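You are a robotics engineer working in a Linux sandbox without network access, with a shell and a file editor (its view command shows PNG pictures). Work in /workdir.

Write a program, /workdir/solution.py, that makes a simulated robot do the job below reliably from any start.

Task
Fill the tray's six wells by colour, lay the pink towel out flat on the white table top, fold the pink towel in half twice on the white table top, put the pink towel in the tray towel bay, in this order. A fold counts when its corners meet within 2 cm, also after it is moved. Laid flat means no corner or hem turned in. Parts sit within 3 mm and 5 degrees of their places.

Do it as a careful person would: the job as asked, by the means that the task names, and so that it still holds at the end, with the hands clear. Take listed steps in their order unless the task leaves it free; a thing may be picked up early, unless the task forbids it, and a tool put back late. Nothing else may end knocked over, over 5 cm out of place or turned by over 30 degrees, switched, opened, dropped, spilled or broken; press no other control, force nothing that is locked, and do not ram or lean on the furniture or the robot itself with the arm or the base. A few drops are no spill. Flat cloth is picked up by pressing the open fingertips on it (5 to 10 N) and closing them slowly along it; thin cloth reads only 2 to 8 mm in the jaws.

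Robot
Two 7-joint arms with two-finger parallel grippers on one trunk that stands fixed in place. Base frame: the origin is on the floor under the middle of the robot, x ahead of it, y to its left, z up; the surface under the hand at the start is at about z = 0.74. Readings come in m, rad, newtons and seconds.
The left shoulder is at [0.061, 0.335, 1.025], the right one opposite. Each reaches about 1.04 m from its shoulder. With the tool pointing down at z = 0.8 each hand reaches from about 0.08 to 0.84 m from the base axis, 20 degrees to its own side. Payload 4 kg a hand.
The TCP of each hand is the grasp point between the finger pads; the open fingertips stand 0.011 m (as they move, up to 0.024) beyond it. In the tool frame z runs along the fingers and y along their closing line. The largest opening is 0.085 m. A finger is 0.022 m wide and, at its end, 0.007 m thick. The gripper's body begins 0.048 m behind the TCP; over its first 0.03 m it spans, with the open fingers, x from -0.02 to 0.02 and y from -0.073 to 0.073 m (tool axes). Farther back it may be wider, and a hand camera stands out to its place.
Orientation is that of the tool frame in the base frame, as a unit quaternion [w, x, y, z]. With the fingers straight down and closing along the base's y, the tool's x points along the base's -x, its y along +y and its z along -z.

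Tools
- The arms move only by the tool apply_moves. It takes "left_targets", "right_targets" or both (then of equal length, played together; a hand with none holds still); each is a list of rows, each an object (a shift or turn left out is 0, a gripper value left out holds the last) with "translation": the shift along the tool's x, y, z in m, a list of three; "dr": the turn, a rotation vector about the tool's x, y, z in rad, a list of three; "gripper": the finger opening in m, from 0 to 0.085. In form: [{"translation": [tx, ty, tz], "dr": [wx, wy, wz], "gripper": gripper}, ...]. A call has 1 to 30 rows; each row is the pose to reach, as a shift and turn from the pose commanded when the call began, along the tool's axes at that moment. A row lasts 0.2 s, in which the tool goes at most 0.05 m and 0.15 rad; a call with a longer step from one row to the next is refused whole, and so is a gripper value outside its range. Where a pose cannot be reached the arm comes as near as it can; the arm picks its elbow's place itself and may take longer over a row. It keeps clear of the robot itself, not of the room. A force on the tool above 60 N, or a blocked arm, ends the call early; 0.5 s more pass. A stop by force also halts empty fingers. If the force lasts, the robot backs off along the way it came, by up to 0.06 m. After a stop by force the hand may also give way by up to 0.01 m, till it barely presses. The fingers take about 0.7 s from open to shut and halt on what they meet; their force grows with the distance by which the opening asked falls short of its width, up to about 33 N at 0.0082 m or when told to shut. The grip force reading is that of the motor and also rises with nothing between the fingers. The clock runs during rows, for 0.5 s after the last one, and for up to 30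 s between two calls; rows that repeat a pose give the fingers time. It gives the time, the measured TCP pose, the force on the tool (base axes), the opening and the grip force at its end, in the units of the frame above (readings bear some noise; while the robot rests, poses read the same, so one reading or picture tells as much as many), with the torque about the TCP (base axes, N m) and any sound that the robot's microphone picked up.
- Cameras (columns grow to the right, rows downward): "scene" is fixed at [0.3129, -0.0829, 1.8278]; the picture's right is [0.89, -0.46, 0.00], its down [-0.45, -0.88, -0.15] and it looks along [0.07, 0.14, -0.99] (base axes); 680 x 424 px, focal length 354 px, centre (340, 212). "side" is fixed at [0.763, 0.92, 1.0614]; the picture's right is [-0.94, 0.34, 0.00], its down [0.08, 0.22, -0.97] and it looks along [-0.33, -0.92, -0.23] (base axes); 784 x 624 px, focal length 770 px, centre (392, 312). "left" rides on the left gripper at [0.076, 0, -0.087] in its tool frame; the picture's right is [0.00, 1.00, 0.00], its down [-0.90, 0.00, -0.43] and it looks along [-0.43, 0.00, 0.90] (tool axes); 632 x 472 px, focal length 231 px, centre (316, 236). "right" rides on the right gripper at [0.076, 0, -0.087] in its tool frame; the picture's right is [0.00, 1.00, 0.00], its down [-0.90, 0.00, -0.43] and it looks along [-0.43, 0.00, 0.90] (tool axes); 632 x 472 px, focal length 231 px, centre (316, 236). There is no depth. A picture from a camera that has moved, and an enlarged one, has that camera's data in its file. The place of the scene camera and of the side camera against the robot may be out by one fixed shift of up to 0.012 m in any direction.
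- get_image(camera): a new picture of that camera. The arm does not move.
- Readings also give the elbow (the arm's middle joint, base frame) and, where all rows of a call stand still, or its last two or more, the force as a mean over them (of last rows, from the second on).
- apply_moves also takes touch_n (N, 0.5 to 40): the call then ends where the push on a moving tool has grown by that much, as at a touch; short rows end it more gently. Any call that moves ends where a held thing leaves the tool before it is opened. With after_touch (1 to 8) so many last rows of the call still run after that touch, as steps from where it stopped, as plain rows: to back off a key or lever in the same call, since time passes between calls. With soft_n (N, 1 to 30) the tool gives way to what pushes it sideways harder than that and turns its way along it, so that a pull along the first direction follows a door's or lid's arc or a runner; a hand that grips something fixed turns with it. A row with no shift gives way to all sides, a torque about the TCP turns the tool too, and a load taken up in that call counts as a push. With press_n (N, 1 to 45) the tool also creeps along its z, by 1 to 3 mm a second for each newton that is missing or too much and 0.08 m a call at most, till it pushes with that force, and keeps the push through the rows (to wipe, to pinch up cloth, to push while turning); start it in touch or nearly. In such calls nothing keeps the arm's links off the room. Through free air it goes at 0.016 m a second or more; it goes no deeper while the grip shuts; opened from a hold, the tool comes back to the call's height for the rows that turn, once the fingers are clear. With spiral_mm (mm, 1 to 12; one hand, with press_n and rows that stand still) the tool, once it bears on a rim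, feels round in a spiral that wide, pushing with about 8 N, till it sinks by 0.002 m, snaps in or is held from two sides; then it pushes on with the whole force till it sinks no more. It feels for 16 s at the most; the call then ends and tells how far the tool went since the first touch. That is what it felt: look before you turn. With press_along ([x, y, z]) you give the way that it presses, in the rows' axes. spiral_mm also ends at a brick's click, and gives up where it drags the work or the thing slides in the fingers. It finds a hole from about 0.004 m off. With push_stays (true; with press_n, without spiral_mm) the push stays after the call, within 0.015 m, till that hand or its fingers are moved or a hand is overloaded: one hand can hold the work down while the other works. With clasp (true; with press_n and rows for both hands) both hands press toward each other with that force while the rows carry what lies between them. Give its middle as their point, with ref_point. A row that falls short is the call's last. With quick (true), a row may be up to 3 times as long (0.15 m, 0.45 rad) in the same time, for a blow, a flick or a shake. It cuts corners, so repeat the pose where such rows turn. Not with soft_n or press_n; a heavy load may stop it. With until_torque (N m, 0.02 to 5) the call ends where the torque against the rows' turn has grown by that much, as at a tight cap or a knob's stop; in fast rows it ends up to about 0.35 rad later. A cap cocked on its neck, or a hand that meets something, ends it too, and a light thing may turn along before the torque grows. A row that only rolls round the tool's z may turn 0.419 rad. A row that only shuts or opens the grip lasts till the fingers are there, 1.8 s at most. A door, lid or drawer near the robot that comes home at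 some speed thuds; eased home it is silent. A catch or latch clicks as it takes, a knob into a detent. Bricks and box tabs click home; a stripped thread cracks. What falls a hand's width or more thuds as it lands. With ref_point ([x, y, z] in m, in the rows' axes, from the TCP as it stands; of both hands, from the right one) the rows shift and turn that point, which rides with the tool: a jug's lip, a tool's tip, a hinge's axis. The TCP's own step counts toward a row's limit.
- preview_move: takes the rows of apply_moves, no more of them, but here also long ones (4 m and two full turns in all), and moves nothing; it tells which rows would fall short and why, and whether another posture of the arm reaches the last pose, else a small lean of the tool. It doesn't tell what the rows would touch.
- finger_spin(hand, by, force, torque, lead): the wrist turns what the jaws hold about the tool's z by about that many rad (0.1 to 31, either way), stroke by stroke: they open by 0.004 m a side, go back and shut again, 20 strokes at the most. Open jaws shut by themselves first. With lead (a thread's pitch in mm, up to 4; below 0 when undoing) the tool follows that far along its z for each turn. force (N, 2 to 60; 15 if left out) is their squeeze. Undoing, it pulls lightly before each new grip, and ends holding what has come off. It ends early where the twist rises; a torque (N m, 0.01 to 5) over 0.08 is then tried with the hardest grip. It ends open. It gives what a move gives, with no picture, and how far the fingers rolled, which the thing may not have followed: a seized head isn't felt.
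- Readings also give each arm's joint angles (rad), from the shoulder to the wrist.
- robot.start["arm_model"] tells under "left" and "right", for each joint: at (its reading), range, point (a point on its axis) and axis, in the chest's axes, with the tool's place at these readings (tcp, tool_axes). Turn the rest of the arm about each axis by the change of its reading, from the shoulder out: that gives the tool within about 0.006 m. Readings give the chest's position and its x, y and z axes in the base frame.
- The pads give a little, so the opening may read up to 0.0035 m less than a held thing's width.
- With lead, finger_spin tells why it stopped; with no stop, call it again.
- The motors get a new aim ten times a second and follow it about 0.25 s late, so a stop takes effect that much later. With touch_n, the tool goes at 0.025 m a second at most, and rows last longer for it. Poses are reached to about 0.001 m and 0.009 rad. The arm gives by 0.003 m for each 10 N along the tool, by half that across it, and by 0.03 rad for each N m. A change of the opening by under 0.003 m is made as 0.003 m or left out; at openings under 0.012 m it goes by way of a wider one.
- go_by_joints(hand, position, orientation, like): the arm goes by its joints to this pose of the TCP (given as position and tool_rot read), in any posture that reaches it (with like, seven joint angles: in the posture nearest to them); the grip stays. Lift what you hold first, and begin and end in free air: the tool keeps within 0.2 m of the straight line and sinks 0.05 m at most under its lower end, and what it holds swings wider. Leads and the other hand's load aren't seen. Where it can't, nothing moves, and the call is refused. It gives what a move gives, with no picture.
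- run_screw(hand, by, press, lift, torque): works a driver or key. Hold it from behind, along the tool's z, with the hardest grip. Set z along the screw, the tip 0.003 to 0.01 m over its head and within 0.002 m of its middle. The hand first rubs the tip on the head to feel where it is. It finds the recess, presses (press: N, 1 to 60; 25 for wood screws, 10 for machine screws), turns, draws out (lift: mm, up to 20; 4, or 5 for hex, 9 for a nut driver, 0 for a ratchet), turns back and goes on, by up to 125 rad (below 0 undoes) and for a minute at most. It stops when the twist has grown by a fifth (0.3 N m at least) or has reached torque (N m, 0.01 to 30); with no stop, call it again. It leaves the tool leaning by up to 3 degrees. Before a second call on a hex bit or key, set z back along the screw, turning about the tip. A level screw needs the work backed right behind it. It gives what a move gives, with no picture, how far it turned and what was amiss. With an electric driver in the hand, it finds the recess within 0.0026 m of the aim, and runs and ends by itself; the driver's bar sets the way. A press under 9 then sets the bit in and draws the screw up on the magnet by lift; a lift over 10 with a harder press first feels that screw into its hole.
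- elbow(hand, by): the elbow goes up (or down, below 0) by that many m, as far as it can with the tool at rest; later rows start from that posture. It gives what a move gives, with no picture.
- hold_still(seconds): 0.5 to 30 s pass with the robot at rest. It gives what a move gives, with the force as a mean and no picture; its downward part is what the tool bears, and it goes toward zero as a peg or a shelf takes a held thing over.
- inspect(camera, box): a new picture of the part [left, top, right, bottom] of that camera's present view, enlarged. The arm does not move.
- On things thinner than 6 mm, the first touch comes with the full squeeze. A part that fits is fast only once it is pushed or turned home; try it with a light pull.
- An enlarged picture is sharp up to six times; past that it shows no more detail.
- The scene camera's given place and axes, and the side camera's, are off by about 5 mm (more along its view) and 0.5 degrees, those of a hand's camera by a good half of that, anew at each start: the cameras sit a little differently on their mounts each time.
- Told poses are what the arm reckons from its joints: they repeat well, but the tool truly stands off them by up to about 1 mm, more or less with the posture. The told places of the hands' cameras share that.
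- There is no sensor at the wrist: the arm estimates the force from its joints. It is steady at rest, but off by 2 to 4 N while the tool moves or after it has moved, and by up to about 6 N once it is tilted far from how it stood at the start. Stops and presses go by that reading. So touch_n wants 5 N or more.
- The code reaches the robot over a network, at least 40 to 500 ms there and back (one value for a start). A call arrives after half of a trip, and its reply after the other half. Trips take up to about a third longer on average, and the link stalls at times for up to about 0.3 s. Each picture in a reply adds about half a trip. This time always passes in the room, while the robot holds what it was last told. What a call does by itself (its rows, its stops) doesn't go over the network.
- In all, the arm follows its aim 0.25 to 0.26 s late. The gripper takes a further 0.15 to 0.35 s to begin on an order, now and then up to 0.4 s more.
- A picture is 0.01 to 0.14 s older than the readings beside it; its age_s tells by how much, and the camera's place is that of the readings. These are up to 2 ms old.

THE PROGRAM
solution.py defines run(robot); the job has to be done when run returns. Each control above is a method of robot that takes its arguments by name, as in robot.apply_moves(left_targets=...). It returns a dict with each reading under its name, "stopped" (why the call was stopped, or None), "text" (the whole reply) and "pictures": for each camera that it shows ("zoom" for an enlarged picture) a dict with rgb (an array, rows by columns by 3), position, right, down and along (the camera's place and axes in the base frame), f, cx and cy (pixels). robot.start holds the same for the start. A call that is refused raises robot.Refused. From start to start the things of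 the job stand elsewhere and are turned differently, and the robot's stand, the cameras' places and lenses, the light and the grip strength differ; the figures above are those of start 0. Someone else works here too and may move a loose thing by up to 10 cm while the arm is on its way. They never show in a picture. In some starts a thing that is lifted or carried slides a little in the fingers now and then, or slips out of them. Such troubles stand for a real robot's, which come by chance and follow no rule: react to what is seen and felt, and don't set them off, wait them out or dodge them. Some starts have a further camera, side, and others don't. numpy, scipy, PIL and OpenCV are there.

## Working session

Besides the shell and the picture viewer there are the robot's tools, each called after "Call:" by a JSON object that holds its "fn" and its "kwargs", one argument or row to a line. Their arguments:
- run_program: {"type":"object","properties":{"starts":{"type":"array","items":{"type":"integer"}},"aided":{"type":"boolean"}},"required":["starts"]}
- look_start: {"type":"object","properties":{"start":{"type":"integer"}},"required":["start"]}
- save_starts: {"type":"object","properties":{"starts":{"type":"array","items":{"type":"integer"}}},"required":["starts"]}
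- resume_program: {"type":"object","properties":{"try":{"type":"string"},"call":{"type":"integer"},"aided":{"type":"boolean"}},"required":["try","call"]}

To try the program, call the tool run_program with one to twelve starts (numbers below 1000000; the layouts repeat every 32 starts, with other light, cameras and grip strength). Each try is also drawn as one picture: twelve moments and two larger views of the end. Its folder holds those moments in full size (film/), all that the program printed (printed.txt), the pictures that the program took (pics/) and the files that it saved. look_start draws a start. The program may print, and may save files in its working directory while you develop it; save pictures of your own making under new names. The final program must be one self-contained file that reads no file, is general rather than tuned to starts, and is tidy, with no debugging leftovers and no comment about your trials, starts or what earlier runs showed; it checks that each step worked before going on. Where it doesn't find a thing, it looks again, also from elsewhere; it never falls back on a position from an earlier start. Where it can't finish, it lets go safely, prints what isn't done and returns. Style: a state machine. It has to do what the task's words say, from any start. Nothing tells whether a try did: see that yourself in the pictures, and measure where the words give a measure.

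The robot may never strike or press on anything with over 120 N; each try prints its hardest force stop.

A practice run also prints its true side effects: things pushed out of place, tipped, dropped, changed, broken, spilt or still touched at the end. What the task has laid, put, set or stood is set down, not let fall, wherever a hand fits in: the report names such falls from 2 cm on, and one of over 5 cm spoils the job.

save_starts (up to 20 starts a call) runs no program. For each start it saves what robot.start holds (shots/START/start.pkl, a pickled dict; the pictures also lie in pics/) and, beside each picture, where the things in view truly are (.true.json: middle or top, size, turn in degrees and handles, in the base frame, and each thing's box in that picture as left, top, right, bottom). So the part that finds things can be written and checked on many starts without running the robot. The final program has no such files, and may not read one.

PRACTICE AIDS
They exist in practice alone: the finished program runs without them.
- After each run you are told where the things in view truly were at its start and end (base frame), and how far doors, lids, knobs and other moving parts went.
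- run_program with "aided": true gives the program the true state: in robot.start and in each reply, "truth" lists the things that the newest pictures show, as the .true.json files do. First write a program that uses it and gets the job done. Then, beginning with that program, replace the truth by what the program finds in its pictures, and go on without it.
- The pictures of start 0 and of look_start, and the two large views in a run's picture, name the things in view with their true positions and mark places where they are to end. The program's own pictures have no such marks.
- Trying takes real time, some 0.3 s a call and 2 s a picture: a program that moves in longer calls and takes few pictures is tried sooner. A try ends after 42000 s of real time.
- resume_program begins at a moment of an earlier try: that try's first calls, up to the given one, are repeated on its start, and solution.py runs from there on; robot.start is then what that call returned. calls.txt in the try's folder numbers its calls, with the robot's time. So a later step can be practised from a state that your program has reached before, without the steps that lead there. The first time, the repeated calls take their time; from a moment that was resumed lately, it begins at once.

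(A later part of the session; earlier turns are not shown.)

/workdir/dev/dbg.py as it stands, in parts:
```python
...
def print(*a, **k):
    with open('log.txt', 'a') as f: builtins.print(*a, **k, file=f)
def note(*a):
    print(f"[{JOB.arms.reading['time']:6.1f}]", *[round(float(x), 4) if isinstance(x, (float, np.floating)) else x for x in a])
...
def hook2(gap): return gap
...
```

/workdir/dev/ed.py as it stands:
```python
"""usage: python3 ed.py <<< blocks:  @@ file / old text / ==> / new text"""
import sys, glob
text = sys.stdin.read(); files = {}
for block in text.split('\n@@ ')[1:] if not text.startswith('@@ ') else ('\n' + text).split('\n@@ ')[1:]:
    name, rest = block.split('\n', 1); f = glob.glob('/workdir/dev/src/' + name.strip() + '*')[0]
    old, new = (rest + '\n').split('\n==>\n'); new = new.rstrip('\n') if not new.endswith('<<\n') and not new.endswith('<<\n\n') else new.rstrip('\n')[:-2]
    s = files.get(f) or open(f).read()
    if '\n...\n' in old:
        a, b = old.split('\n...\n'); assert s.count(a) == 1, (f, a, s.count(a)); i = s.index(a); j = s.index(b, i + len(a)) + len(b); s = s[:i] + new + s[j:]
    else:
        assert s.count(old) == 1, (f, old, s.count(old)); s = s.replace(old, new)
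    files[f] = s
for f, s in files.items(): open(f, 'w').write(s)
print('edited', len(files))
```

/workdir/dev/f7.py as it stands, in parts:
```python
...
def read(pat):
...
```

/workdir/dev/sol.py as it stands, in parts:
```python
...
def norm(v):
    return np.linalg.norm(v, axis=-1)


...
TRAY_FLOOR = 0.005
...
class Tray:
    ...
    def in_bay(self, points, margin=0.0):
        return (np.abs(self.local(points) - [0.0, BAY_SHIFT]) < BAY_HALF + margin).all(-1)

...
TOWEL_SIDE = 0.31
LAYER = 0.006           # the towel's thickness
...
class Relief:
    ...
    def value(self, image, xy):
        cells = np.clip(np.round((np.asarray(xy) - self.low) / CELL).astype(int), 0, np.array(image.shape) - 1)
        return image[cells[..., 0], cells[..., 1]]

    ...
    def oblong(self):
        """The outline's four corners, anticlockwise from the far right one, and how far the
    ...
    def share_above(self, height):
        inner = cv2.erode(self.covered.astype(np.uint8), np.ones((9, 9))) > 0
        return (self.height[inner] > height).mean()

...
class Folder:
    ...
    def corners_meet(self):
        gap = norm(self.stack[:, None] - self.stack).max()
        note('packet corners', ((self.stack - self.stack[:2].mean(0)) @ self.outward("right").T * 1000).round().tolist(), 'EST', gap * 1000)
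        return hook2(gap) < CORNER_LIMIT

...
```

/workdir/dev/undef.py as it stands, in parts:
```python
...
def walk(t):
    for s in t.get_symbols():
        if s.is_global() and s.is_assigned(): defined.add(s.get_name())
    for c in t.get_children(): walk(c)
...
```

```bash
cd /workdir/dev; cat src/50_relief.py
```

```text
# ------------------------------------------------------------------ seeing the towel

TOWEL_SIDE = 0.31
LAYER = 0.006           # the towel's thickness
CELL = 0.001
LEVELS = np.arange(0.0, 0.052, 0.002)
HEM_INSET = 0.008       # from a hem to the middle of the jaws
CORNER_INSET = 0.014    # from the other hem of a corner to the middle of the fingers


@dataclass(frozen=True)
class Spot:
    """A place to pinch; the jaws close along inward, which points into the cloth."""
    xy: np.ndarray
    inward: np.ndarray
    at_corner: bool = False
    height: float = LAYER


@dataclass(frozen=True)
class Corner:
    """A corner and its two hems; the second is a quarter turn anticlockwise from the first."""
    xy: np.ndarray
    hems: np.ndarray

    def spot(self, hem):
        along, inward = self.hems[hem], self.hems[1 - hem]
        return Spot(self.xy + CORNER_INSET * along + HEM_INSET * inward, inward, True)


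def blurred(image, sigma):
    return cv2.GaussianBlur(np.asarray(image, np.float32), (0, 0), sigma)


def weave(view):
    """The fine pattern of the cloth in a view, with shading taken out and edges toned down."""
    cloth = cv2.erode(view.mask("pink"), np.ones((3, 3)))
    grey = np.log(view.rgb.sum(-1) + 6)
    detail = (grey - blurred(grey * cloth, 2.5) / (blurred(cloth, 2.5) + 1e-6)) * cloth
    usual = np.median(np.abs(detail[cloth > 0])) if cloth.any() else 1.0
    return np.tanh(detail / (3 * usual + 1e-6)).astype(np.float32)


def fit_line(points):
    """A point on the line through the points, its direction from first to last, and their distances from it."""
    middle = points.mean(0)
    direction = np.linalg.svd(points - middle, full_matrices=False)[2][0]
    direction = direction * np.sign(direction @ (points[-1] - points[0]))
    return middle, direction, np.abs((points - middle) @ left_of(direction))


def crossing(a, along_a, b, along_b):
    return a + along_a * ((b - a) @ left_of(along_b)) / (along_a @ left_of(along_b))


class Relief:
    """The towel from above: the table that it covers and the height of its upper face. The
    height is the one at which the weave looks the same in views from different places."""

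    def __init__(self, views, low, high, table_z):
        self.low, self.views, self.table_z = np.asarray(low), views, table_z
        places = grid(low, high, CELL)
        covered = (plan_map(views, "pink", places, table_z + LAYER / 2) > 0.8).astype(np.uint8)
        covered = largest_patch(cv2.morphologyEx(covered, cv2.MORPH_CLOSE, np.ones((3, 3))))
        if covered.sum() * CELL ** 2 < 0.005:
            raise Setback("the towel is not in sight")
        border = max(cv2.findContours(covered.astype(np.uint8), cv2.RETR_EXTERNAL, cv2.CHAIN_APPROX_NONE)[0], key=len)
        self.covered = cv2.drawContours(np.zeros(covered.shape, np.uint8), [border], 0, 1, -1) > 0
        self.middle = places[self.covered].mean(0)
        self.area = self.covered.sum() * CELL ** 2
        self.height = self._heights(places)
        self.outline = self._smoothed(self.low + CELL * border[:, 0, ::-1])
        self.inward = left_of(unit(np.roll(self.outline, -4, 0) - np.roll(self.outline, 4, 0)))
        self.is_hem = np.all([self.is_single(self.outline + d * self.inward) for d in (0.006, 0.012, 0.018)], 0)
        self.corners = self._corners()

    def _heights(self, places):
        weaves = [weave(view) for view in self.views]
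        likeness = []
        for level in LEVELS:
            points = at_height(places, self.table_z + level)
            seen = [view.sample(pattern, view.project(points)) for view, pattern in zip(self.views, weaves)]
            power = sum(s * s for s in seen)
            agreed = (sum(seen) ** 2 - power) / (len(seen) - 1)
            likeness.append(blurred(agreed, 4) / (blurred(power, 4) + 0.03))
        likeness = np.array(likeness)
        best = np.clip(likeness.argmax(0), 1, len(LEVELS) - 2)
        under, top, over = (np.take_along_axis(likeness, best[None] + k, 0)[0] for k in (-1, 0, 1))
        between = np.clip(0.5 * (over - under) / np.maximum(2 * top - over - under, 1e-6), -1, 1)
        height = LEVELS[best] + between * (LEVELS[1] - LEVELS[0])
        return cv2.medianBlur(height.astype(np.float32), 5)

    @staticmethod
    def _smoothed(border):
        """The border anticlockwise, with a point every 2 mm."""
        border = sum(np.roll(border, k, 0) for k in range(-2, 3)) / 5
        if (left_of(border) * np.roll(border, -1, 0)).sum() < 0:
            border = border[::-1]
        following = np.roll(border, -1, 0)
        edge, share = resample(border, round(norm(following - border).sum() / 0.002))
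        return border[edge] + share[:, None] * (following - border)[edge]

    def value(self, image, xy):
        cells = np.clip(np.round((np.asarray(xy) - self.low) / CELL).astype(int), 0, np.array(image.shape) - 1)
        return image[cells[..., 0], cells[..., 1]]

    def is_single(self, xy):
        """Whether one layer lies flat on the table there."""
        return self.value(self.covered, xy) & (self.value(self.height, xy) < 1.7 * LAYER)

    def _corners(self):
        """The right angles of the outline that are one layer thick."""
        outline, corners = self.outline, []
        before, after = unit(outline - np.roll(outline, 10, 0)), unit(np.roll(outline, -10, 0) - outline)
        bend = np.arctan2((left_of(before) * after).sum(1), (before * after).sum(1))
        sharpest = np.all([bend >= np.roll(bend, k) for k in range(-8, 9)], 0)
        for i in np.flatnonzero(sharpest & (bend > 1.0)):
            (a, along_a, off_a), (b, along_b, off_b) = (
                fit_line(outline[(i + way * np.arange(2, 15)) % len(outline)]) for way in (1, -1))
            if abs(along_a @ along_b) < 0.25 and max(off_a.max(), off_b.max()) < 0.002:
                first = unit(along_a - left_of(along_b))
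                corner = Corner(crossing(a, along_a, b, along_b), np.array([first, left_of(first)]))
                if self.is_single(corner.xy + grid((0.005, 0.005), (0.026, 0.026), 0.004) @ corner.hems).mean() > 0.75:
                    corners.append(corner)
        return corners

    def hem_spots(self):
        """Places on hems that lie flat, each with the way along the hem that it can be paired:
        1 anticlockwise, -1 clockwise, 0 either."""
        spots = [(corner.spot(hem), 1 - 2 * hem) for corner in self.corners for hem in (0, 1)]
        flat = np.all([np.roll(self.is_hem, k) for k in range(-6, 7)], 0)
        straight = (np.roll(self.inward, 5, 0) * np.roll(self.inward, -5, 0)).sum(1) > 0.97
        spots += [(Spot(self.outline[i] + HEM_INSET * self.inward[i], self.inward[i]), 0)
                  for i in np.flatnonzero(flat & straight)[::4]]
        return [(spot, way) for spot, way in spots if self.value(self.height, spot.xy + 0.022 * spot.inward) < 2.3 * LAYER]

    def hem_pairs(self):
        """Pairs of places that seem to be on one hem, the most promising first."""
        pairs = []
        for (a, way_a), (b, way_b) in itertools.permutations(self.hem_spots(), 2):
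            span = norm(b.xy - a.xy)
            if way_a >= 0 >= way_b and 0.10 < span < 0.33:
                inward = left_of(b.xy - a.xy) / span
                skew = math.acos(np.clip(min(a.inward @ inward, b.inward @ inward), -1, 1))
                if skew < 0.35 + 0.2 * (a.at_corner + b.at_corner):
                    pairs.append((span + 0.09 * (a.at_corner + b.at_corner) - 0.15 * skew, a, b))
        return [(a, b) for _, a, b in sorted(pairs, key=lambda pair: -pair[0])]

    def whole_hems(self):
        """For a towel that is almost flat: a pair of places on each side of its outline."""
        corners = self.oblong()[0]
        pairs = []
        for a, b in zip(corners, np.roll(corners, -1, 0)):
            along = unit(b - a)
            pairs.append((Corner(a, np.array([along, left_of(along)])).spot(0),
                          Corner(b, np.array([left_of(along), -along])).spot(1)))
        return pairs

    def oblong(self):
        """The outline's four corners, anticlockwise from the far right one, and how far the
        outline bulges out of them and sinks in between them."""
        degrees = cv2.minAreaRect((self.outline * 1000).astype(np.float32))[2]
        turn = nearest_turn(math.radians(degrees), 0.0, math.pi / 2)
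        corners = self.outline[(self.outline @ heading(turn + np.radians([-45, 45, 135, 225])).T).argmax(0)]
        inside = ((self.outline[:, None] - corners) * left_of(unit(np.roll(corners, -1, 0) - corners))).sum(-1).min(1)
        return corners, -inside.min(), inside.max()

    def share_above(self, height):
        inner = cv2.erode(self.covered.astype(np.uint8), np.ones((9, 9))) > 0
        return (self.height[inner] > height).mean()

    def lies_flat(self, slack):
        """Whether the towel is one square layer with no corner or hem turned in."""
        corners, bulge, dent = self.oblong()
        sides = norm(np.roll(corners, -1, 0) - corners)
        at = norm(self.outline - corners[:, None]).argmin(1)
        before, after = (unit(self.outline[(at + k) % len(self.outline)] - corners) for k in (-10, 10))
        note('flat?', sides * 1000, bulge * 1000, dent * 1000, (before * after).sum(1), self.share_above(2 * LAYER), self.is_hem.mean())
        return (np.abs(sides - TOWEL_SIDE).max() < 0.02 + slack and bulge < 0.011 + slack and dent < 0.012 + slack
                and (before * after).sum(1).min() > -0.42 and self.share_above(2 * LAYER) < 0.03)


def is_square(view, corner, outward, z):
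    """Whether a view shows cloth inside a corner's two hems, and none outside them."""
    cell = 0.0005
    offsets = grid((-0.036, -0.036), (0.02, 0.02), cell)
    pixels = view.project(at_height(corner + offsets @ outward, z))
    beyond, margin = offsets.max(-1), 0.002 - 0.2 * np.minimum(offsets.min(-1), 0)
    amiss = np.where(view.sample(view.mask("pink"), pixels) > 0.5, beyond > margin, beyond < -margin)
    return (amiss & view.sees(pixels)).sum() * cell ** 2 < 45e-6


def layer_corners(view, guess, outward, z, reach):
    """The corners of the cloth's layers near a place, that of the uppermost layer first. Their hems
    face the two ways in outward. Seen from above, a hem ends in the shadow that it casts on what
    lies under it, and only the hems of the uppermost layer run on uncovered."""
    cell, length, farther = 0.0004, 32, 36
    offsets = grid((-reach - (length + farther) * cell,) * 2, (reach,) * 2, cell)
    pixels = view.project(at_height(guess + offsets @ outward, z))
    cloth = blurred(view.sample(view.mask("pink"), pixels), 1)
    light = blurred(view.sample(np.log(view.rgb.sum(-1) + 6), pixels), 1) + cloth
    seen = cv2.erode(view.sees(pixels).astype(np.uint8), np.ones((9, 9)))
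    hems, run_on = [], []
    for axis in (0, 1):
        drop = np.maximum(-np.gradient(light, axis=axis), 0) * (np.roll(cloth, 2, axis) > 0.5) * seen
        crest = drop >= np.maximum(np.roll(drop, 1, axis), np.roll(drop, -1, axis))
        edge = cv2.dilate((np.clip(drop / 0.014 - 0.6, 0, 1) * crest).astype(np.float32), np.ones((3, 3)))
        shares = []
        for end in range(-12, 13, 2):
            line = cv2.line(np.zeros((25, length + 1), np.float32), (length - 1, 12), (0, 12 + end), 1.0)
            line, anchor = (line, (length, 12)) if axis == 0 else (line.T, (12, length))
            shares.append(cv2.filter2D(edge, -1, line / line.sum(), anchor=anchor, borderType=cv2.BORDER_CONSTANT))
        hems.append(np.max(shares, 0))
        run_on.append(np.roll(cv2.dilate(hems[-1], np.ones((21, 1) if axis == 0 else (1, 21))), farther, 1 - axis))
    score = np.minimum(*hems) * (offsets > -reach).all(-1)
    ranking, least, corners = blurred(score, 1.2), max(0.85, score.max()) - 0.13, []
    while score.max() > least:
        best = np.unravel_index((ranking * (score > least)).argmax(), score.shape)
        corners.append((np.minimum(*run_on)[best] < 0.65, offsets[best].sum(), best))
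        score = np.where(norm(offsets - offsets[best]) < 0.004, 0, score)
    return [guess + offsets[best] @ outward for *_, best in sorted(corners)]
```

```bash
cd /workdir/dev; cat src/60_spread.py
```

```text
# ------------------------------------------------------------------ handling cloth

PINCH_OPENING = 0.040
PINCH_FORCE = 6.5
HOVER = 0.06
EMPTY_JAWS = 0.0015
PATCH = 0.03                                # half the side of a piece of outline that is followed
BEST_WORK_PLACE = np.array([0.49, -0.03])   # where both hands reach all of the towel
FORWARD = np.array([1.0, 0.0])
ALMOST_FLAT = 0.094                         # the least area that such a towel covers
TAUT_HEM = 0.272                            # between two hands that hold it by its corners


def tips_at(xy, z, yaw, lean=(0.0, 0.0), opening=0.005):
    """The pose with the fingertips at a place."""
    pose = Pose(at_height(xy, z), yaw, lean)
    return pose.but(by=-pose.rot[:, 2] * tip_length(opening))


def closing_yaw(direction):
    """A yaw at which the jaws close along a level direction."""
    return angle_of(direction) - math.pi / 2


def hand_points(pose):
    """Points on the hand's boxes, for keeping the other hand off them."""
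    shares = np.array(list(itertools.product((0, 1), (0, 1), (0, 0.33, 0.67, 1))))
    boxes = hand_boxes(PINCH_OPENING)
    return pose.xyz + (boxes[:, :1] + shares * (boxes[:, 1:] - boxes[:, :1])).reshape(-1, 3) @ pose.rot.T


def together(steps):
    return {h: [step[h] for step in steps] for h in steps[0]}


def turning(start, end, count=6):
    """Steps from one pair of poses to another in which the hands come no nearer or farther on the way."""
    first, last = ((poses["left"].xyz - poses["right"].xyz)[:2] for poses in (start, end))
    steps = []
    for share in np.linspace(0, 1, count + 1)[1:]:
        step = {h: start[h].towards(end[h], share) for h in HANDS}
        middle = (step["left"].xyz + step["right"].xyz) / 2
        angle = angle_of(first) + share * nearest_turn(angle_of(last) - angle_of(first), 0)
        half = at_height(heading(angle) * ((1 - share) * norm(first) + share * norm(last)) / 2, 0.0)
        steps.append({h: step[h].but(xyz=middle + side * half) for h, side in zip(HANDS, (1, -1))})
    return steps


class ClothHands:
    """Pinching, holding and letting go of cloth, and looking at it."""

    def __init__(self, arms, eyes):
        self.arms, self.eyes = arms, eyes
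        self.table_z = eyes.table_z
        self.place = None           # the middle of the free room on the table
        self.towel_at = None
        self.latest = None          # the latest relief
        self.top_hem = None         # two spots on the uppermost hem of a fold that has to be undone

    def within_reach(self, paths):
        return {h: [self.arms.leant_into_reach(h, pose) for pose in path] for h, path in paths.items()}

    def fly(self, goals, height=0.20):
        """Takes empty hands up, across and down to their goals."""
        def path(now, goal):
            far = norm((goal.xyz - now.xyz)[:2]) > 0.08 or now.turn_to(goal) > 0.5
            ends = [p.but(z=max(p.xyz[2], self.table_z + (height if far else HOVER))) for p in (now, goal)]
            return [ends[0].towards(ends[1], k / 5) for k in range(6)] + [goal]
        self.arms.cross(goals, lambda: self.within_reach({h: path(self.arms.aim[h], goal) for h, goal in goals.items()}))

    def aside(self, hand):
        """The pose of a hand that is out of the way."""
        xy = (0.36, 0.56 if hand == "left" else -0.66)
        yaw = np.clip(self.arms.aim[hand].yaw, *(self.arms.middle_yaw(hand, xy) + np.array([-1.9, 1.9])))
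        return Pose(at_height(xy, self.table_z + 0.32), yaw)

    # -- looking

    def towel_bounds(self, view):
        """The corners of a box round the towel, if a view shows it."""
        places = grid((0.12, -0.85), (1.1, 0.7), 0.005)
        patch = largest_patch(plan_map([view], "pink", places, self.table_z + 2 * LAYER) > 0.5)
        return (places[patch].min(0), places[patch].max(0)) if patch.sum() > 200 else None

    def find_towel(self):
        """Looks where the towel was last seen, then over the whole table. Returns a box round it."""
        known = [] if self.towel_at is None else [self.towel_at]
        for xy in known + [np.array(xy) for xy in ((0.62, 0.2), (0.5, -0.15), (0.45, 0.4))]:
            for _ in range(3):
                self.fly({"left": self.eyes.facing(xy, 0.44)[0], "right": self.aside("right")})
                bounds = self.towel_bounds(self.eyes.look("left"))
                if bounds is None:
                    break
                self.towel_at = np.mean(bounds, 0)
                if norm(self.towel_at - xy) < 0.08:
                    return bounds
                xy = self.towel_at
        raise Setback("the towel is not in sight")

    def relief(self):
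        """Measures the towel in three enlarged pictures from different places."""
        low, high = self.find_towel()
        low, high = low - 0.025, high + 0.025
        box = at_height(list(itertools.product(*zip(low, high))), self.table_z + LAYER)
        distance = np.clip(1.15 * (high - low).max(), 0.28, 0.44)
        views = []
        for pose in self.eyes.facing(self.towel_at, distance, 0.15 * heading(np.radians([0, 120, 240]))):
            self.arms.go({"left": pose})
            views.append(self.eyes.close_up(self.eyes.look("left"), "left", box, margin=0))
        self.latest = Relief(views, low, high, self.table_z)
        keep(self.latest, low, high)
        return self.latest

    # -- choosing poses

    def leanings(self, hand, spot, yaw, z):
        """The reachable poses with the open fingertips round a spot, each with what its lean costs."""
        options = []
        for roll, pitch in itertools.product((0, 0.17, -0.17, 0.35, -0.35, 0.5, -0.5), (0, 0.12, 0.24)):
            pose = tips_at(spot.xy, z, yaw, roll * left_of(spot.inward) + pitch * spot.inward, PINCH_OPENING)
            if self.arms.reaches(hand, pose) and self.arms.reaches(hand, pose.but(by=UP * HOVER)):
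                options.append((abs(roll) + 3 * abs(pitch), pose))
        return options

    def apart(self, left, right):
        """Whether the hands, and the arms as seen from above, are clear of each other."""
        arms = [np.linspace(self.arms.shoulder[h], p.xyz - WRIST_TO_TCP * p.rot[:, 2], 12)[:, :2]
                for h, p in zip(HANDS, (left, right))]
        return (norm(arms[0][:, None] - arms[1]).min() > 0.17
                and left.clearance(PINCH_OPENING, hand_points(right)).min() > 0.02
                and right.clearance(PINCH_OPENING, hand_points(left)).min() > 0.02)

    def side_by_side(self, spots, yaws, z):
        """The cost and the poses of the least leaning way to have both hands at their spots."""
        options = itertools.product(*(self.leanings(h, spots[h], yaws[h], z) for h in HANDS))
        for (a, left), (b, right) in sorted(options, key=lambda o: o[0][0] ** 2 + o[1][0] ** 2)[:120]:
            if self.apart(left, right):
                return a + b, {"left": left, "right": right}
        return math.inf, None

    # -- pinching

    def cover_round(self, hand, xy, half):
        """Maps of where a hand's camera sees cloth round a place, and of where it sees at all."""
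        places = at_height(grid(xy - half, xy + half, CELL), self.table_z + LAYER)
        view = self.eyes.close_up(self.eyes.look(hand), hand, places[::10, ::10])
        pixels = view.project(places)
        return view.sample(view.mask("pink"), pixels), view.sees(pixels).astype(np.float32)

    def displacement(self, hand, patch, xy, reach):
        """How far from its place a hand's camera sees the piece of outline that a map of the cloth shows."""
        shown, seen = self.cover_round(hand, xy, PATCH + reach)
        misses = (cv2.matchTemplate(seen - shown, patch, cv2.TM_CCORR) + cv2.matchTemplate(shown, 1 - patch, cv2.TM_CCORR)
                  + 0.1 * cv2.matchTemplate(1 - seen, np.ones_like(patch), cv2.TM_CCORR)) / patch.size
        offset = np.array(np.unravel_index(misses.argmin(), misses.shape)) * CELL - reach
        note('displacement', hand, offset * 1000, misses.min(), seen.mean())
        if misses.min() > 0.1 or np.abs(offset).max() > reach - 2 * CELL:
            raise Setback("the towel is not where it was")
        return offset

    def nip(self, poses, opening=PINCH_OPENING, force=PINCH_FORCE):
        """Presses the open fingertips on the cloth and closes them along it. Returns the hands that are empty."""
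        arms = self.arms
        self.fly({h: pose.but(by=UP * HOVER, grip=opening) for h, pose in poses.items()})
        arms.go({h: pose.but(by=UP * 0.008) for h, pose in poses.items()}, speed=0.15, rest=2)
        idle = {h: np.clip(arms.reading[h + "_force"][2], -1, 3) for h in poses}
        press = force + float(np.mean(list(idle.values())))
        for _ in range(4):
            arms.go({h: arms.aim[h].but() for h in poses}, rest=4, press_n=press)
            if all(arms.reading[h + "_force"][2] - idle[h] > force / 2 for h in poses):
                break
        arms.go({h: arms.aim[h].but(grip=0.0) for h in poses}, press_n=press)
        note('pinched', {h: arms.width(h) for h in poses}, idle)
        return [h for h in poses if arms.width(h) < EMPTY_JAWS]

    def pinch(self, poses, opening=PINCH_OPENING, force=PINCH_FORCE):
        empty = self.nip(poses, opening, force)
        if empty:
            self.nip({h: poses[h] for h in empty}, opening, 9.5)
        self.check_hold(poses)

    def check_hold(self, hands):
        for hand in hands:
            if self.arms.width(hand) < EMPTY_JAWS:
                raise Setback(f"the {hand} hand has no hold on the towel")

    def unpinch(self, hand, opening, shift, force):
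        """Presses a held ridge down and opens the jaws while the hand shifts, which draws the ridge flat."""
        arms, width = self.arms, self.arms.width(hand)
        arms.go({hand: arms.aim[hand].but()}, rest=4, press_n=force)
        arms.go({hand: [arms.aim[hand].but(by=at_height(shift, 0.0) * np.clip((k - 1.5) / 8, 0, 1),
                                           grip=width + (opening - width) * min(1, k / 8)) for k in range(1, 11)]}, press_n=force)
        arms.go(self.within_reach({hand: [arms.aim[hand].but(by=UP * 0.08)]}))

    def let_go(self, hands, opening=PINCH_OPENING):
        self.arms.go({h: self.arms.aim[h].but(grip=opening) for h in hands})
        self.arms.go(self.within_reach({h: [self.arms.aim[h].but(by=UP * HOVER)] for h in hands}))


# ------------------------------------------------------------------ laying the towel flat

class Spreader:
    """The states that open the towel out. It is lifted by the best hem in sight and drawn
    down onto the table, which bares more of its hems, until it is held by two corners."""

    def __init__(self, cloth, wells):
        self.cloth, self.arms, self.wells = cloth, cloth.arms, wells
        self.table_z = cloth.table_z
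        self.relief = None
        self.plan = None
        self.missed = []            # places where a pinch has failed since the towel last moved
        self.wood = None            # places round the towel at which wooden things stand
        self.almost_flat = 0        # how many times in a row it has been seen like that
        self.chance = np.random.default_rng(0)

    def find_room(self):
        """Chooses where the towel is to lie: within both hands' reach, beside the tray, and no nearer
        to the table's edge than that."""
        x, y = self.wells.tray.top[:2] + [0.075, -TRAY_HALF[1] - 0.045 - TOWEL_SIDE / 2]
        self.cloth.place = np.array([max(x, BEST_WORK_PLACE[0]), min(y, BEST_WORK_PLACE[1])])
        return "look at towel"

    def look(self):
        relief = self.relief = self.cloth.relief()
        in_place = norm(relief.middle - self.cloth.place) < 0.07
        note('relief', relief.middle, 'area', relief.area, 'corners', len(relief.corners))
        self.almost_flat = self.almost_flat + 1 if relief.area > ALMOST_FLAT else 0
        if in_place and relief.lies_flat(slack=0.005 * (self.almost_flat > 6)):
            self.almost_flat = 0
            return "set cameras"
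        if self.wells.tray.in_bay(relief.middle):
            return "take out"
        places = grid(relief.middle - 0.3, relief.middle + 0.3, 0.006).reshape(-1, 2)
        self.wood = places[plan_map(relief.views, "wood", places, self.table_z + TRAY_HEIGHT) > 0.7]
        pairs = [pair for pair in relief.hem_pairs() if all(map(self.usable, pair))][:40:3]
        if self.almost_flat > 2:    # a stubborn corner has to be in a hand, so the hems take turns
            hems = relief.whole_hems()
            pairs = [pair for pair in (2 * hems)[self.almost_flat % 4:][:4] if all(map(self.usable, pair))] + pairs
        if self.cloth.top_hem:
            pairs, self.cloth.top_hem = [self.cloth.top_hem], None
        if norm(relief.middle - self.cloth.place) < 0.2:
            for pair in pairs:
                self.plan = self.plan_for_two(*pair)
                if self.plan:
                    return "spread by two"
        return "spread by one"

    def usable(self, spot):
        return (all(norm(spot.xy - xy) > 0.03 for xy in self.missed) and not self.wells.tray.covers(spot.xy, 0.04)
                and (norm(self.wood - spot.xy) < 0.04).sum() < 3)

    def take(self, poses):
        try:
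            self.cloth.pinch(poses)
        except Setback:
            self.missed += [pose.xyz[:2] + 0.02 * pose.rot[:2, 2] for h, pose in poses.items()
                            if not EMPTY_JAWS < self.arms.width(h) < 0.03]
            raise
        self.missed = []

    def plan_for_two(self, a, b):
        """The poses that pinch a hem at two spots and those that set it down, or None."""
        plans = []
        for spots, trail in (({"left": a, "right": b}, FORWARD), ({"left": b, "right": a}, -FORWARD)):
            across = spots["left"].xy - spots["right"].xy
            if unit(across)[1] < -0.5:
                continue
            middle = self.cloth.place - (TOWEL_SIDE / 2 - 0.02) * trail
            span = max(norm(across), TAUT_HEM * (a.at_corner and b.at_corner and a.height == LAYER))
            spare = max(0.0, TOWEL_SIDE - 2 * CORNER_INSET - span) / 2
            middle = middle + [0, spare * (spots["left"].at_corner - spots["right"].at_corner)]
            ends = {h: Spot(middle + [0, side * span / 2], trail) for h, side in SIDES.items()}
            for flips in itertools.product((0, math.pi), repeat=2):
                yaws = {h: nearest_turn(closing_yaw(spots[h].inward) + flip, self.arms.middle_yaw(h, spots[h].xy))
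                        for h, flip in zip(HANDS, flips)}
                end_yaws = {h: yaws[h] + nearest_turn(angle_of(trail) - angle_of(spots[h].inward), 0) for h in HANDS}
                cost, take = self.cloth.side_by_side(spots, yaws, self.table_z + a.height)
                if take:
                    end_cost, put = self.cloth.side_by_side(ends, end_yaws, self.table_z + 2 * LAYER)
                    twist = sum((end_yaws[h] - self.arms.middle_yaw(h, ends[h].xy)) ** 2 for h in HANDS)
                    if put:
                        plans.append((cost + 0.5 * end_cost + 0.03 * twist, take, put, trail, a.at_corner and b.at_corner))
        return min(plans, key=lambda plan: plan[0])[1:] if plans else None

    def by_two(self):
        cloth, arms = self.cloth, self.arms
        take, put, trail, whole_hem = self.plan
        note('two', {h: (p.xyz, round(p.yaw, 2), p.lean) for h, p in take.items()}, trail, whole_hem)
        self.take(take)
        hang = TOWEL_SIDE + (0.02 if whole_hem else 0.08)
        put = {h: pose.but(by=-pose.rot[:, 2] * (tip_length(0.005) - tip_length(PINCH_OPENING))) for h, pose in put.items()}

        def over(back, up):
            return {h: pose.but(by=at_height(back * trail, up)) for h, pose in put.items()}
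        raised = {h: arms.aim[h].but(by=UP * 0.10) for h in HANDS}
        arms.go(cloth.within_reach(together([raised, *turning(raised, over(0.30, hang))])), rest=2)
        cloth.check_hold(HANDS)
        peek('hang')
        arms.go(cloth.within_reach(together(
            [over(0.29, 0.30), *(over(s - 0.02, s) for s in (0.25, 0.19, 0.13, 0.07)), over(-0.006, 0.025), put])), speed=0.2)
        cloth.let_go(HANDS)
        cloth.towel_at = cloth.place
        return "look at towel"

    def lone_spots(self):
        """Spots for one hand: flat corners, then flat hems, then the outline's far ends."""
        relief = self.relief
        spots = [(0.1 + 0.1 * spot.at_corner, spot) for spot, _ in relief.hem_spots()]
        spots += [(0.0, Spot(xy + 0.016 * inward, inward)) for xy, inward in zip(relief.outline[::8], relief.inward[::8])]
        return [spot for _, spot in sorted(
            spots, key=lambda s: -s[0] - norm(s[1].xy - relief.middle) - 0.03 * self.chance.random())]

    def by_one(self):
        cloth, arms = self.cloth, self.arms
        for spot in filter(self.usable, self.lone_spots()):
            jaws = spot.xy + np.outer(np.linspace(0, 0.024, 9), spot.inward)
            z = self.table_z + max(LAYER, np.median(self.relief.value(self.relief.height, jaws)))
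            options = [(cost + 0.1 * abs(yaw - arms.middle_yaw(h, spot.xy)), h, pose) for h in HANDS
                       for yaw in [nearest_turn(closing_yaw(spot.inward), arms.middle_yaw(h, spot.xy), math.pi)]
                       for cost, pose in cloth.leanings(h, spot, yaw, z)]
            if options:
                break
        else:
            self.missed = []
            raise Setback("the towel is out of reach")
        _, hand, take = min(options, key=lambda option: option[0])
        note('one', hand, take.xyz, take.lean, spot.at_corner)
        other = HANDS[hand == "left"]
        cloth.fly({other: cloth.aside(other)})
        self.take({hand: take})
        ends = [(cloth.place - 0.17 * trail, trail) for trail in heading(np.radians([-35, 35, 145, 215]))]
        xy, trail = min(ends, key=lambda end: abs(take.yaw + nearest_turn(angle_of(end[1]) - angle_of(spot.inward), 0)
                                                  - arms.middle_yaw(hand, end[0]))
                        + 3 * norm(end[0] - arms.shoulder[hand][:2]))
        yaw = take.yaw + nearest_turn(angle_of(trail) - angle_of(spot.inward), 0)
        put = tips_at(xy, self.table_z + 2 * LAYER, yaw)

        def over(back, up):
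            return put.but(by=at_height(back * trail, up))
        start = arms.aim[hand]
        lifted = [start.but(by=at_height(0.25 * up * unit(cloth.place - spot.xy) * [0, 1], up)) for up in (0.1, 0.2, 0.3, 0.42)]
        arms.go(cloth.within_reach({hand: lifted + [lifted[-1].towards(over(0.36, 0.44), k / 4) for k in range(1, 5)]}), rest=2)
        cloth.check_hold([hand])
        peek('hang')
        arms.go(cloth.within_reach({hand: [over(0.35, 0.39), *(over(s - 0.02, s) for s in (0.31, 0.25, 0.19, 0.13, 0.07)),
                                           over(-0.006, 0.025), put]}), speed=0.2)
        cloth.let_go([hand])
        cloth.towel_at = cloth.place
        return "look at towel"

    def take_out(self):
        """Takes a towel that has to be folded anew out of the bay."""
        cloth, arms, relief = self.cloth, self.arms, self.relief
        places = relief.low + CELL * np.argwhere(relief.covered)
        places = places[self.wells.tray.in_bay(places, -0.05)]
        if not len(places):
            return "spread by one"
        xy = places[norm(places - relief.oblong()[0][0]).argmin()]
        yaw = nearest_turn(closing_yaw(self.wells.tray.rot[:2, 1]), arms.middle_yaw("left", xy), math.pi)
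        cloth.fly({"right": cloth.aside("right")})
        z = self.table_z + max(TRAY_FLOOR + LAYER, relief.value(relief.height, xy))
        cloth.pinch({"left": arms.leant_into_reach("left", tips_at(xy, z, yaw, opening=PINCH_OPENING))})
        away = at_height(unit(cloth.place - xy), 0.0)
        arms.go(cloth.within_reach({"left": [arms.aim["left"].but(by=UP * up + 0.3 * up * away) for up in (0.1, 0.2, 0.32)]}))
        return "put down"

    def put_down(self):
        """After a setback: lowers whatever is still held onto the table and lets go."""
        arms, cloth = self.arms, self.cloth
        held = [h for h in HANDS if arms.opening[h] == 0]
        if held:
            middle = np.mean([arms.aim[h].xyz for h in held], 0)
            if middle[2] > self.table_z + 0.08 and any(arms.width(h) >= EMPTY_JAWS for h in held):
                shift = cloth.place - middle[:2]
                arms.move(cloth.within_reach({h: [arms.aim[h].but(by=at_height(shift, 0.0)), arms.aim[h].but(
                    z=self.table_z + 0.05, by=at_height(shift - 0.1 * FORWARD, 0.0))] for h in held}), speed=0.2)
                cloth.towel_at = cloth.place
            cloth.let_go(held)
        return "look at towel"
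```

```bash
cd /workdir/dev; python3 ed.py <<'EOF'
@@ 70
    def is_packet(relief, height, slack=0.0):
...
        return np.abs(sides - 0.161).max() < 0.02 + slack and max(bulge, dent) < 0.018 and relief.share_above(height) < 0.025
==>
    def is_packet(relief, slack=0.0):
        """Whether the towel is a square of half its side."""
        outline, bulge, dent = relief.oblong()
        sides = norm(np.roll(outline, -1, 0) - outline)
        note('packet?', sides * 1000, bulge * 1000, dent * 1000, np.array([relief.share_above(k * LAYER) for k in (5, 6, 7, 8)]))
        return np.abs(sides - (TOWEL_SIDE / 2 + LAYER)).max() < 0.02 + slack and max(bulge, dent) < 0.018
@@ 70
        neat = self.is_packet(self.cloth.relief(), 7 * LAYER)
==>
        relief = self.cloth.relief()
        neat = self.is_packet(relief) and relief.share_above(7 * LAYER) < 0.025
@@ 70
        if not self.is_packet(relief, TRAY_FLOOR + 7.5 * LAYER, 0.005) or not tray.in_bay(relief.outline, 0.006).all():
==>
        if not self.is_packet(relief, 0.005) or not tray.in_bay(relief.outline, 0.006).all():
EOF
cat > build.py <<'EOF'
import glob,sys,ast
src=''.join(open(f).read() for f in sorted(glob.glob('/workdir/dev/src/*.py')))
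open('/workdir/dev/sol.py','w').write(src)
DEBUG={'note','terr','keep','stash','peek','tell','ident','hook'}
def strip(src):
    lines=src.split('\n'); drop=set()
    for n in ast.walk(ast.parse(src)):
        if isinstance(n,(ast.Expr,ast.Assign)) and isinstance(n.value,ast.Call) and isinstance(n.value.func,ast.Name) and n.value.func.id in DEBUG:
            drop|=set(range(n.lineno-1,n.end_lineno))
    out='\n'.join(l for i,l in enumerate(lines) if i not in drop).replace('hook2(gap)','gap')
    ast.parse(out)
    for n in ast.walk(ast.parse(out)):
        if isinstance(n,ast.Name) and n.id in DEBUG|{'hook2'}: print('LEFT',n.id,n.lineno)
    return out
open('/workdir/dev/final.py','w').write(strip(src))
if sys.argv[1:]==['final']:
    open('/workdir/solution.py','w').write(strip(src))
elif len(sys.argv)>1:
    open('/workdir/solution.py','w').write(src+''.join('\n\n'+open('/workdir/dev/'+a).read() for a in sys.argv[1:]))
EOF
python3 build.py dbg.py r1.py; cd ..; python3 -c "import solution; print('ok')"; python3 dev/undef.py solution.py; python3 dev/undef.py dev/final.py; wc dev/final.py; cat dev/g2.py; cat dev/sp.py | head -40
```

```text
edited 1
ok
unused local chest __init__
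unused local goal _tracks
unused local outward facing
unused local yaw facing
unused local extra facing
unused local radius cap
unused local around ring
unused local middle __init__
unused local first __init__
unused local feet survey
unused local table_z map_clutter
unused local way headroom
unused local points _heights
unused local middle turning
unused local half turning
unused local far path
unused local ends path
unused local width unpinch
unused local z by_one
unused local start by_one
unused local away take_out
unused local shift put_down
unused local span match_corners
unused local middle match_corners
unused local along match_corners
unused local up genexpr
unused local lane stroke
unused local r tell
unused globals ['USE_TRUTH', 'revive', 'run', 'time', 'under_look']
unused methods []
unread attrs set()
unused local chest __init__
unused local goal _tracks
unused local outward facing
unused local yaw facing
unused local extra facing
unused local radius cap
unused local around ring
unused local middle __init__
unused local first __init__
unused local feet survey
unused local table_z map_clutter
unused local way headroom
unused local touched insert
unused local points _heights
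unused local middle turning
unused local half turning
unused local far path
unused local ends path
unused local width unpinch
unused local z by_one
unused local start by_one
unused local away take_out
unused local shift put_down
unused local span match_corners
unused local middle match_corners
unused local along match_corners
unused local up genexpr
unused local lane stroke
unused globals ['run']
unused methods []
unread attrs {'folder'}
  2565  15438 132897 dev/final.py
import re,sys,glob,numpy as np
# per laying: true offsets over-under (along outward, across) and verdict
def pts(l):
    m=re.findall(r'(Tr|Tl|Bl|Br) (-?\d+) (-?\d+) (-?\d+)',l); return {a:np.array([float(b),float(c),float(d)]) for a,b,c,d in m}
for f in sorted(sum([glob.glob(p+'/log.txt') for p in sys.argv[1:]],[])):
    L=open(f).read().split('\n'); out=''
    for i,l in enumerate(L):
        if 'strip?' in l: out+='\n   S'
        if 'TELL pinched1' in l: out+=' ['+'/'.join(re.findall(r'w([\d.]+)',l))
        if 'HOOK' in l and ' 2 true' in l and 'MISS' in L[i+1]: out+=' miss'+l.split()[1][0]
        if '] pairs' in l: out+=' '+','.join('%.0f'%float(x) for x in re.findall(r'-?\d+\.\d*',l.split('pairs')[1]+L[i+1]))+']'
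        if 'TELL pinched2' in l: out+=' F2 w'+re.findall(r'w([\d.]+)',l)[1]
        if 'EST' in l: out+=' EST%.0f'%float(l.split('EST')[1])
        if re.match(r'(compare|match|second|check|first)[a-z ]*:',l): out+=' !'+l.split(':')[1][:24]
    print(f.split('/')[0][9:],out.replace('\n   ','',1))
import re,sys,glob
for f in sorted(sum([glob.glob(p+'/log.txt') for p in sys.argv[1:]],[])):
    out=[]
    for l in open(f):
        m=re.search(r'relief \[.*\] area ([\d.]+) corners (\d)',l)
        if m: out.append('%d/%s'%(float(m[1])*1000,m[2]))
        m=re.search(r'\] (one|two) .*(True|False)',l)
        if m: out.append(m[1][0].upper() if m[2]=='True' else m[1][0])
        m=re.search(r'pinched (\{.*?\})',l)
        if m and out and out[-1] in 'oOtT': out[-1]+=','.join('%.0f'%(v*1000) for v in eval(m[1]).values())
        if '== first fold' in l: out.append('FOLD')
        if re.match(r'spread by',l): out.append('!')
    print(f.split('/')[0][4:],' '.join(out)[:420])
```

```bash
cd /workdir/dev; cat ed.py; grep -n "is_packet" src/70_fold.py
```

```text
"""usage: python3 ed.py <<< blocks:  @@ file / old text / ==> / new text"""
import sys, glob
text = sys.stdin.read(); files = {}
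for block in text.split('\n@@ ')[1:] if not text.startswith('@@ ') else ('\n' + text).split('\n@@ ')[1:]:
    name, rest = block.split('\n', 1); f = glob.glob('/workdir/dev/src/' + name.strip() + '*')[0]
    old, new = (rest + '\n').split('\n==>\n'); new = new.rstrip('\n') if not new.endswith('<<\n') and not new.endswith('<<\n\n') else new.rstrip('\n')[:-2]
    s = files.get(f) or open(f).read()
    if '\n...\n' in old:
        a, b = old.split('\n...\n'); assert s.count(a) == 1, (f, a, s.count(a)); i = s.index(a); j = s.index(b, i + len(a)) + len(b); s = s[:i] + new + s[j:]
    else:
        assert s.count(old) == 1, (f, old, s.count(old)); s = s.replace(old, new)
    files[f] = s
for f, s in files.items(): open(f, 'w').write(s)
print('edited', len(files))
257:    def is_packet(relief, slack=0.0):
281:        neat = self.is_packet(relief) and relief.share_above(7 * LAYER) < 0.025
337:        if not self.is_packet(relief, 0.005) or not tray.in_bay(relief.outline, 0.006).all():
```

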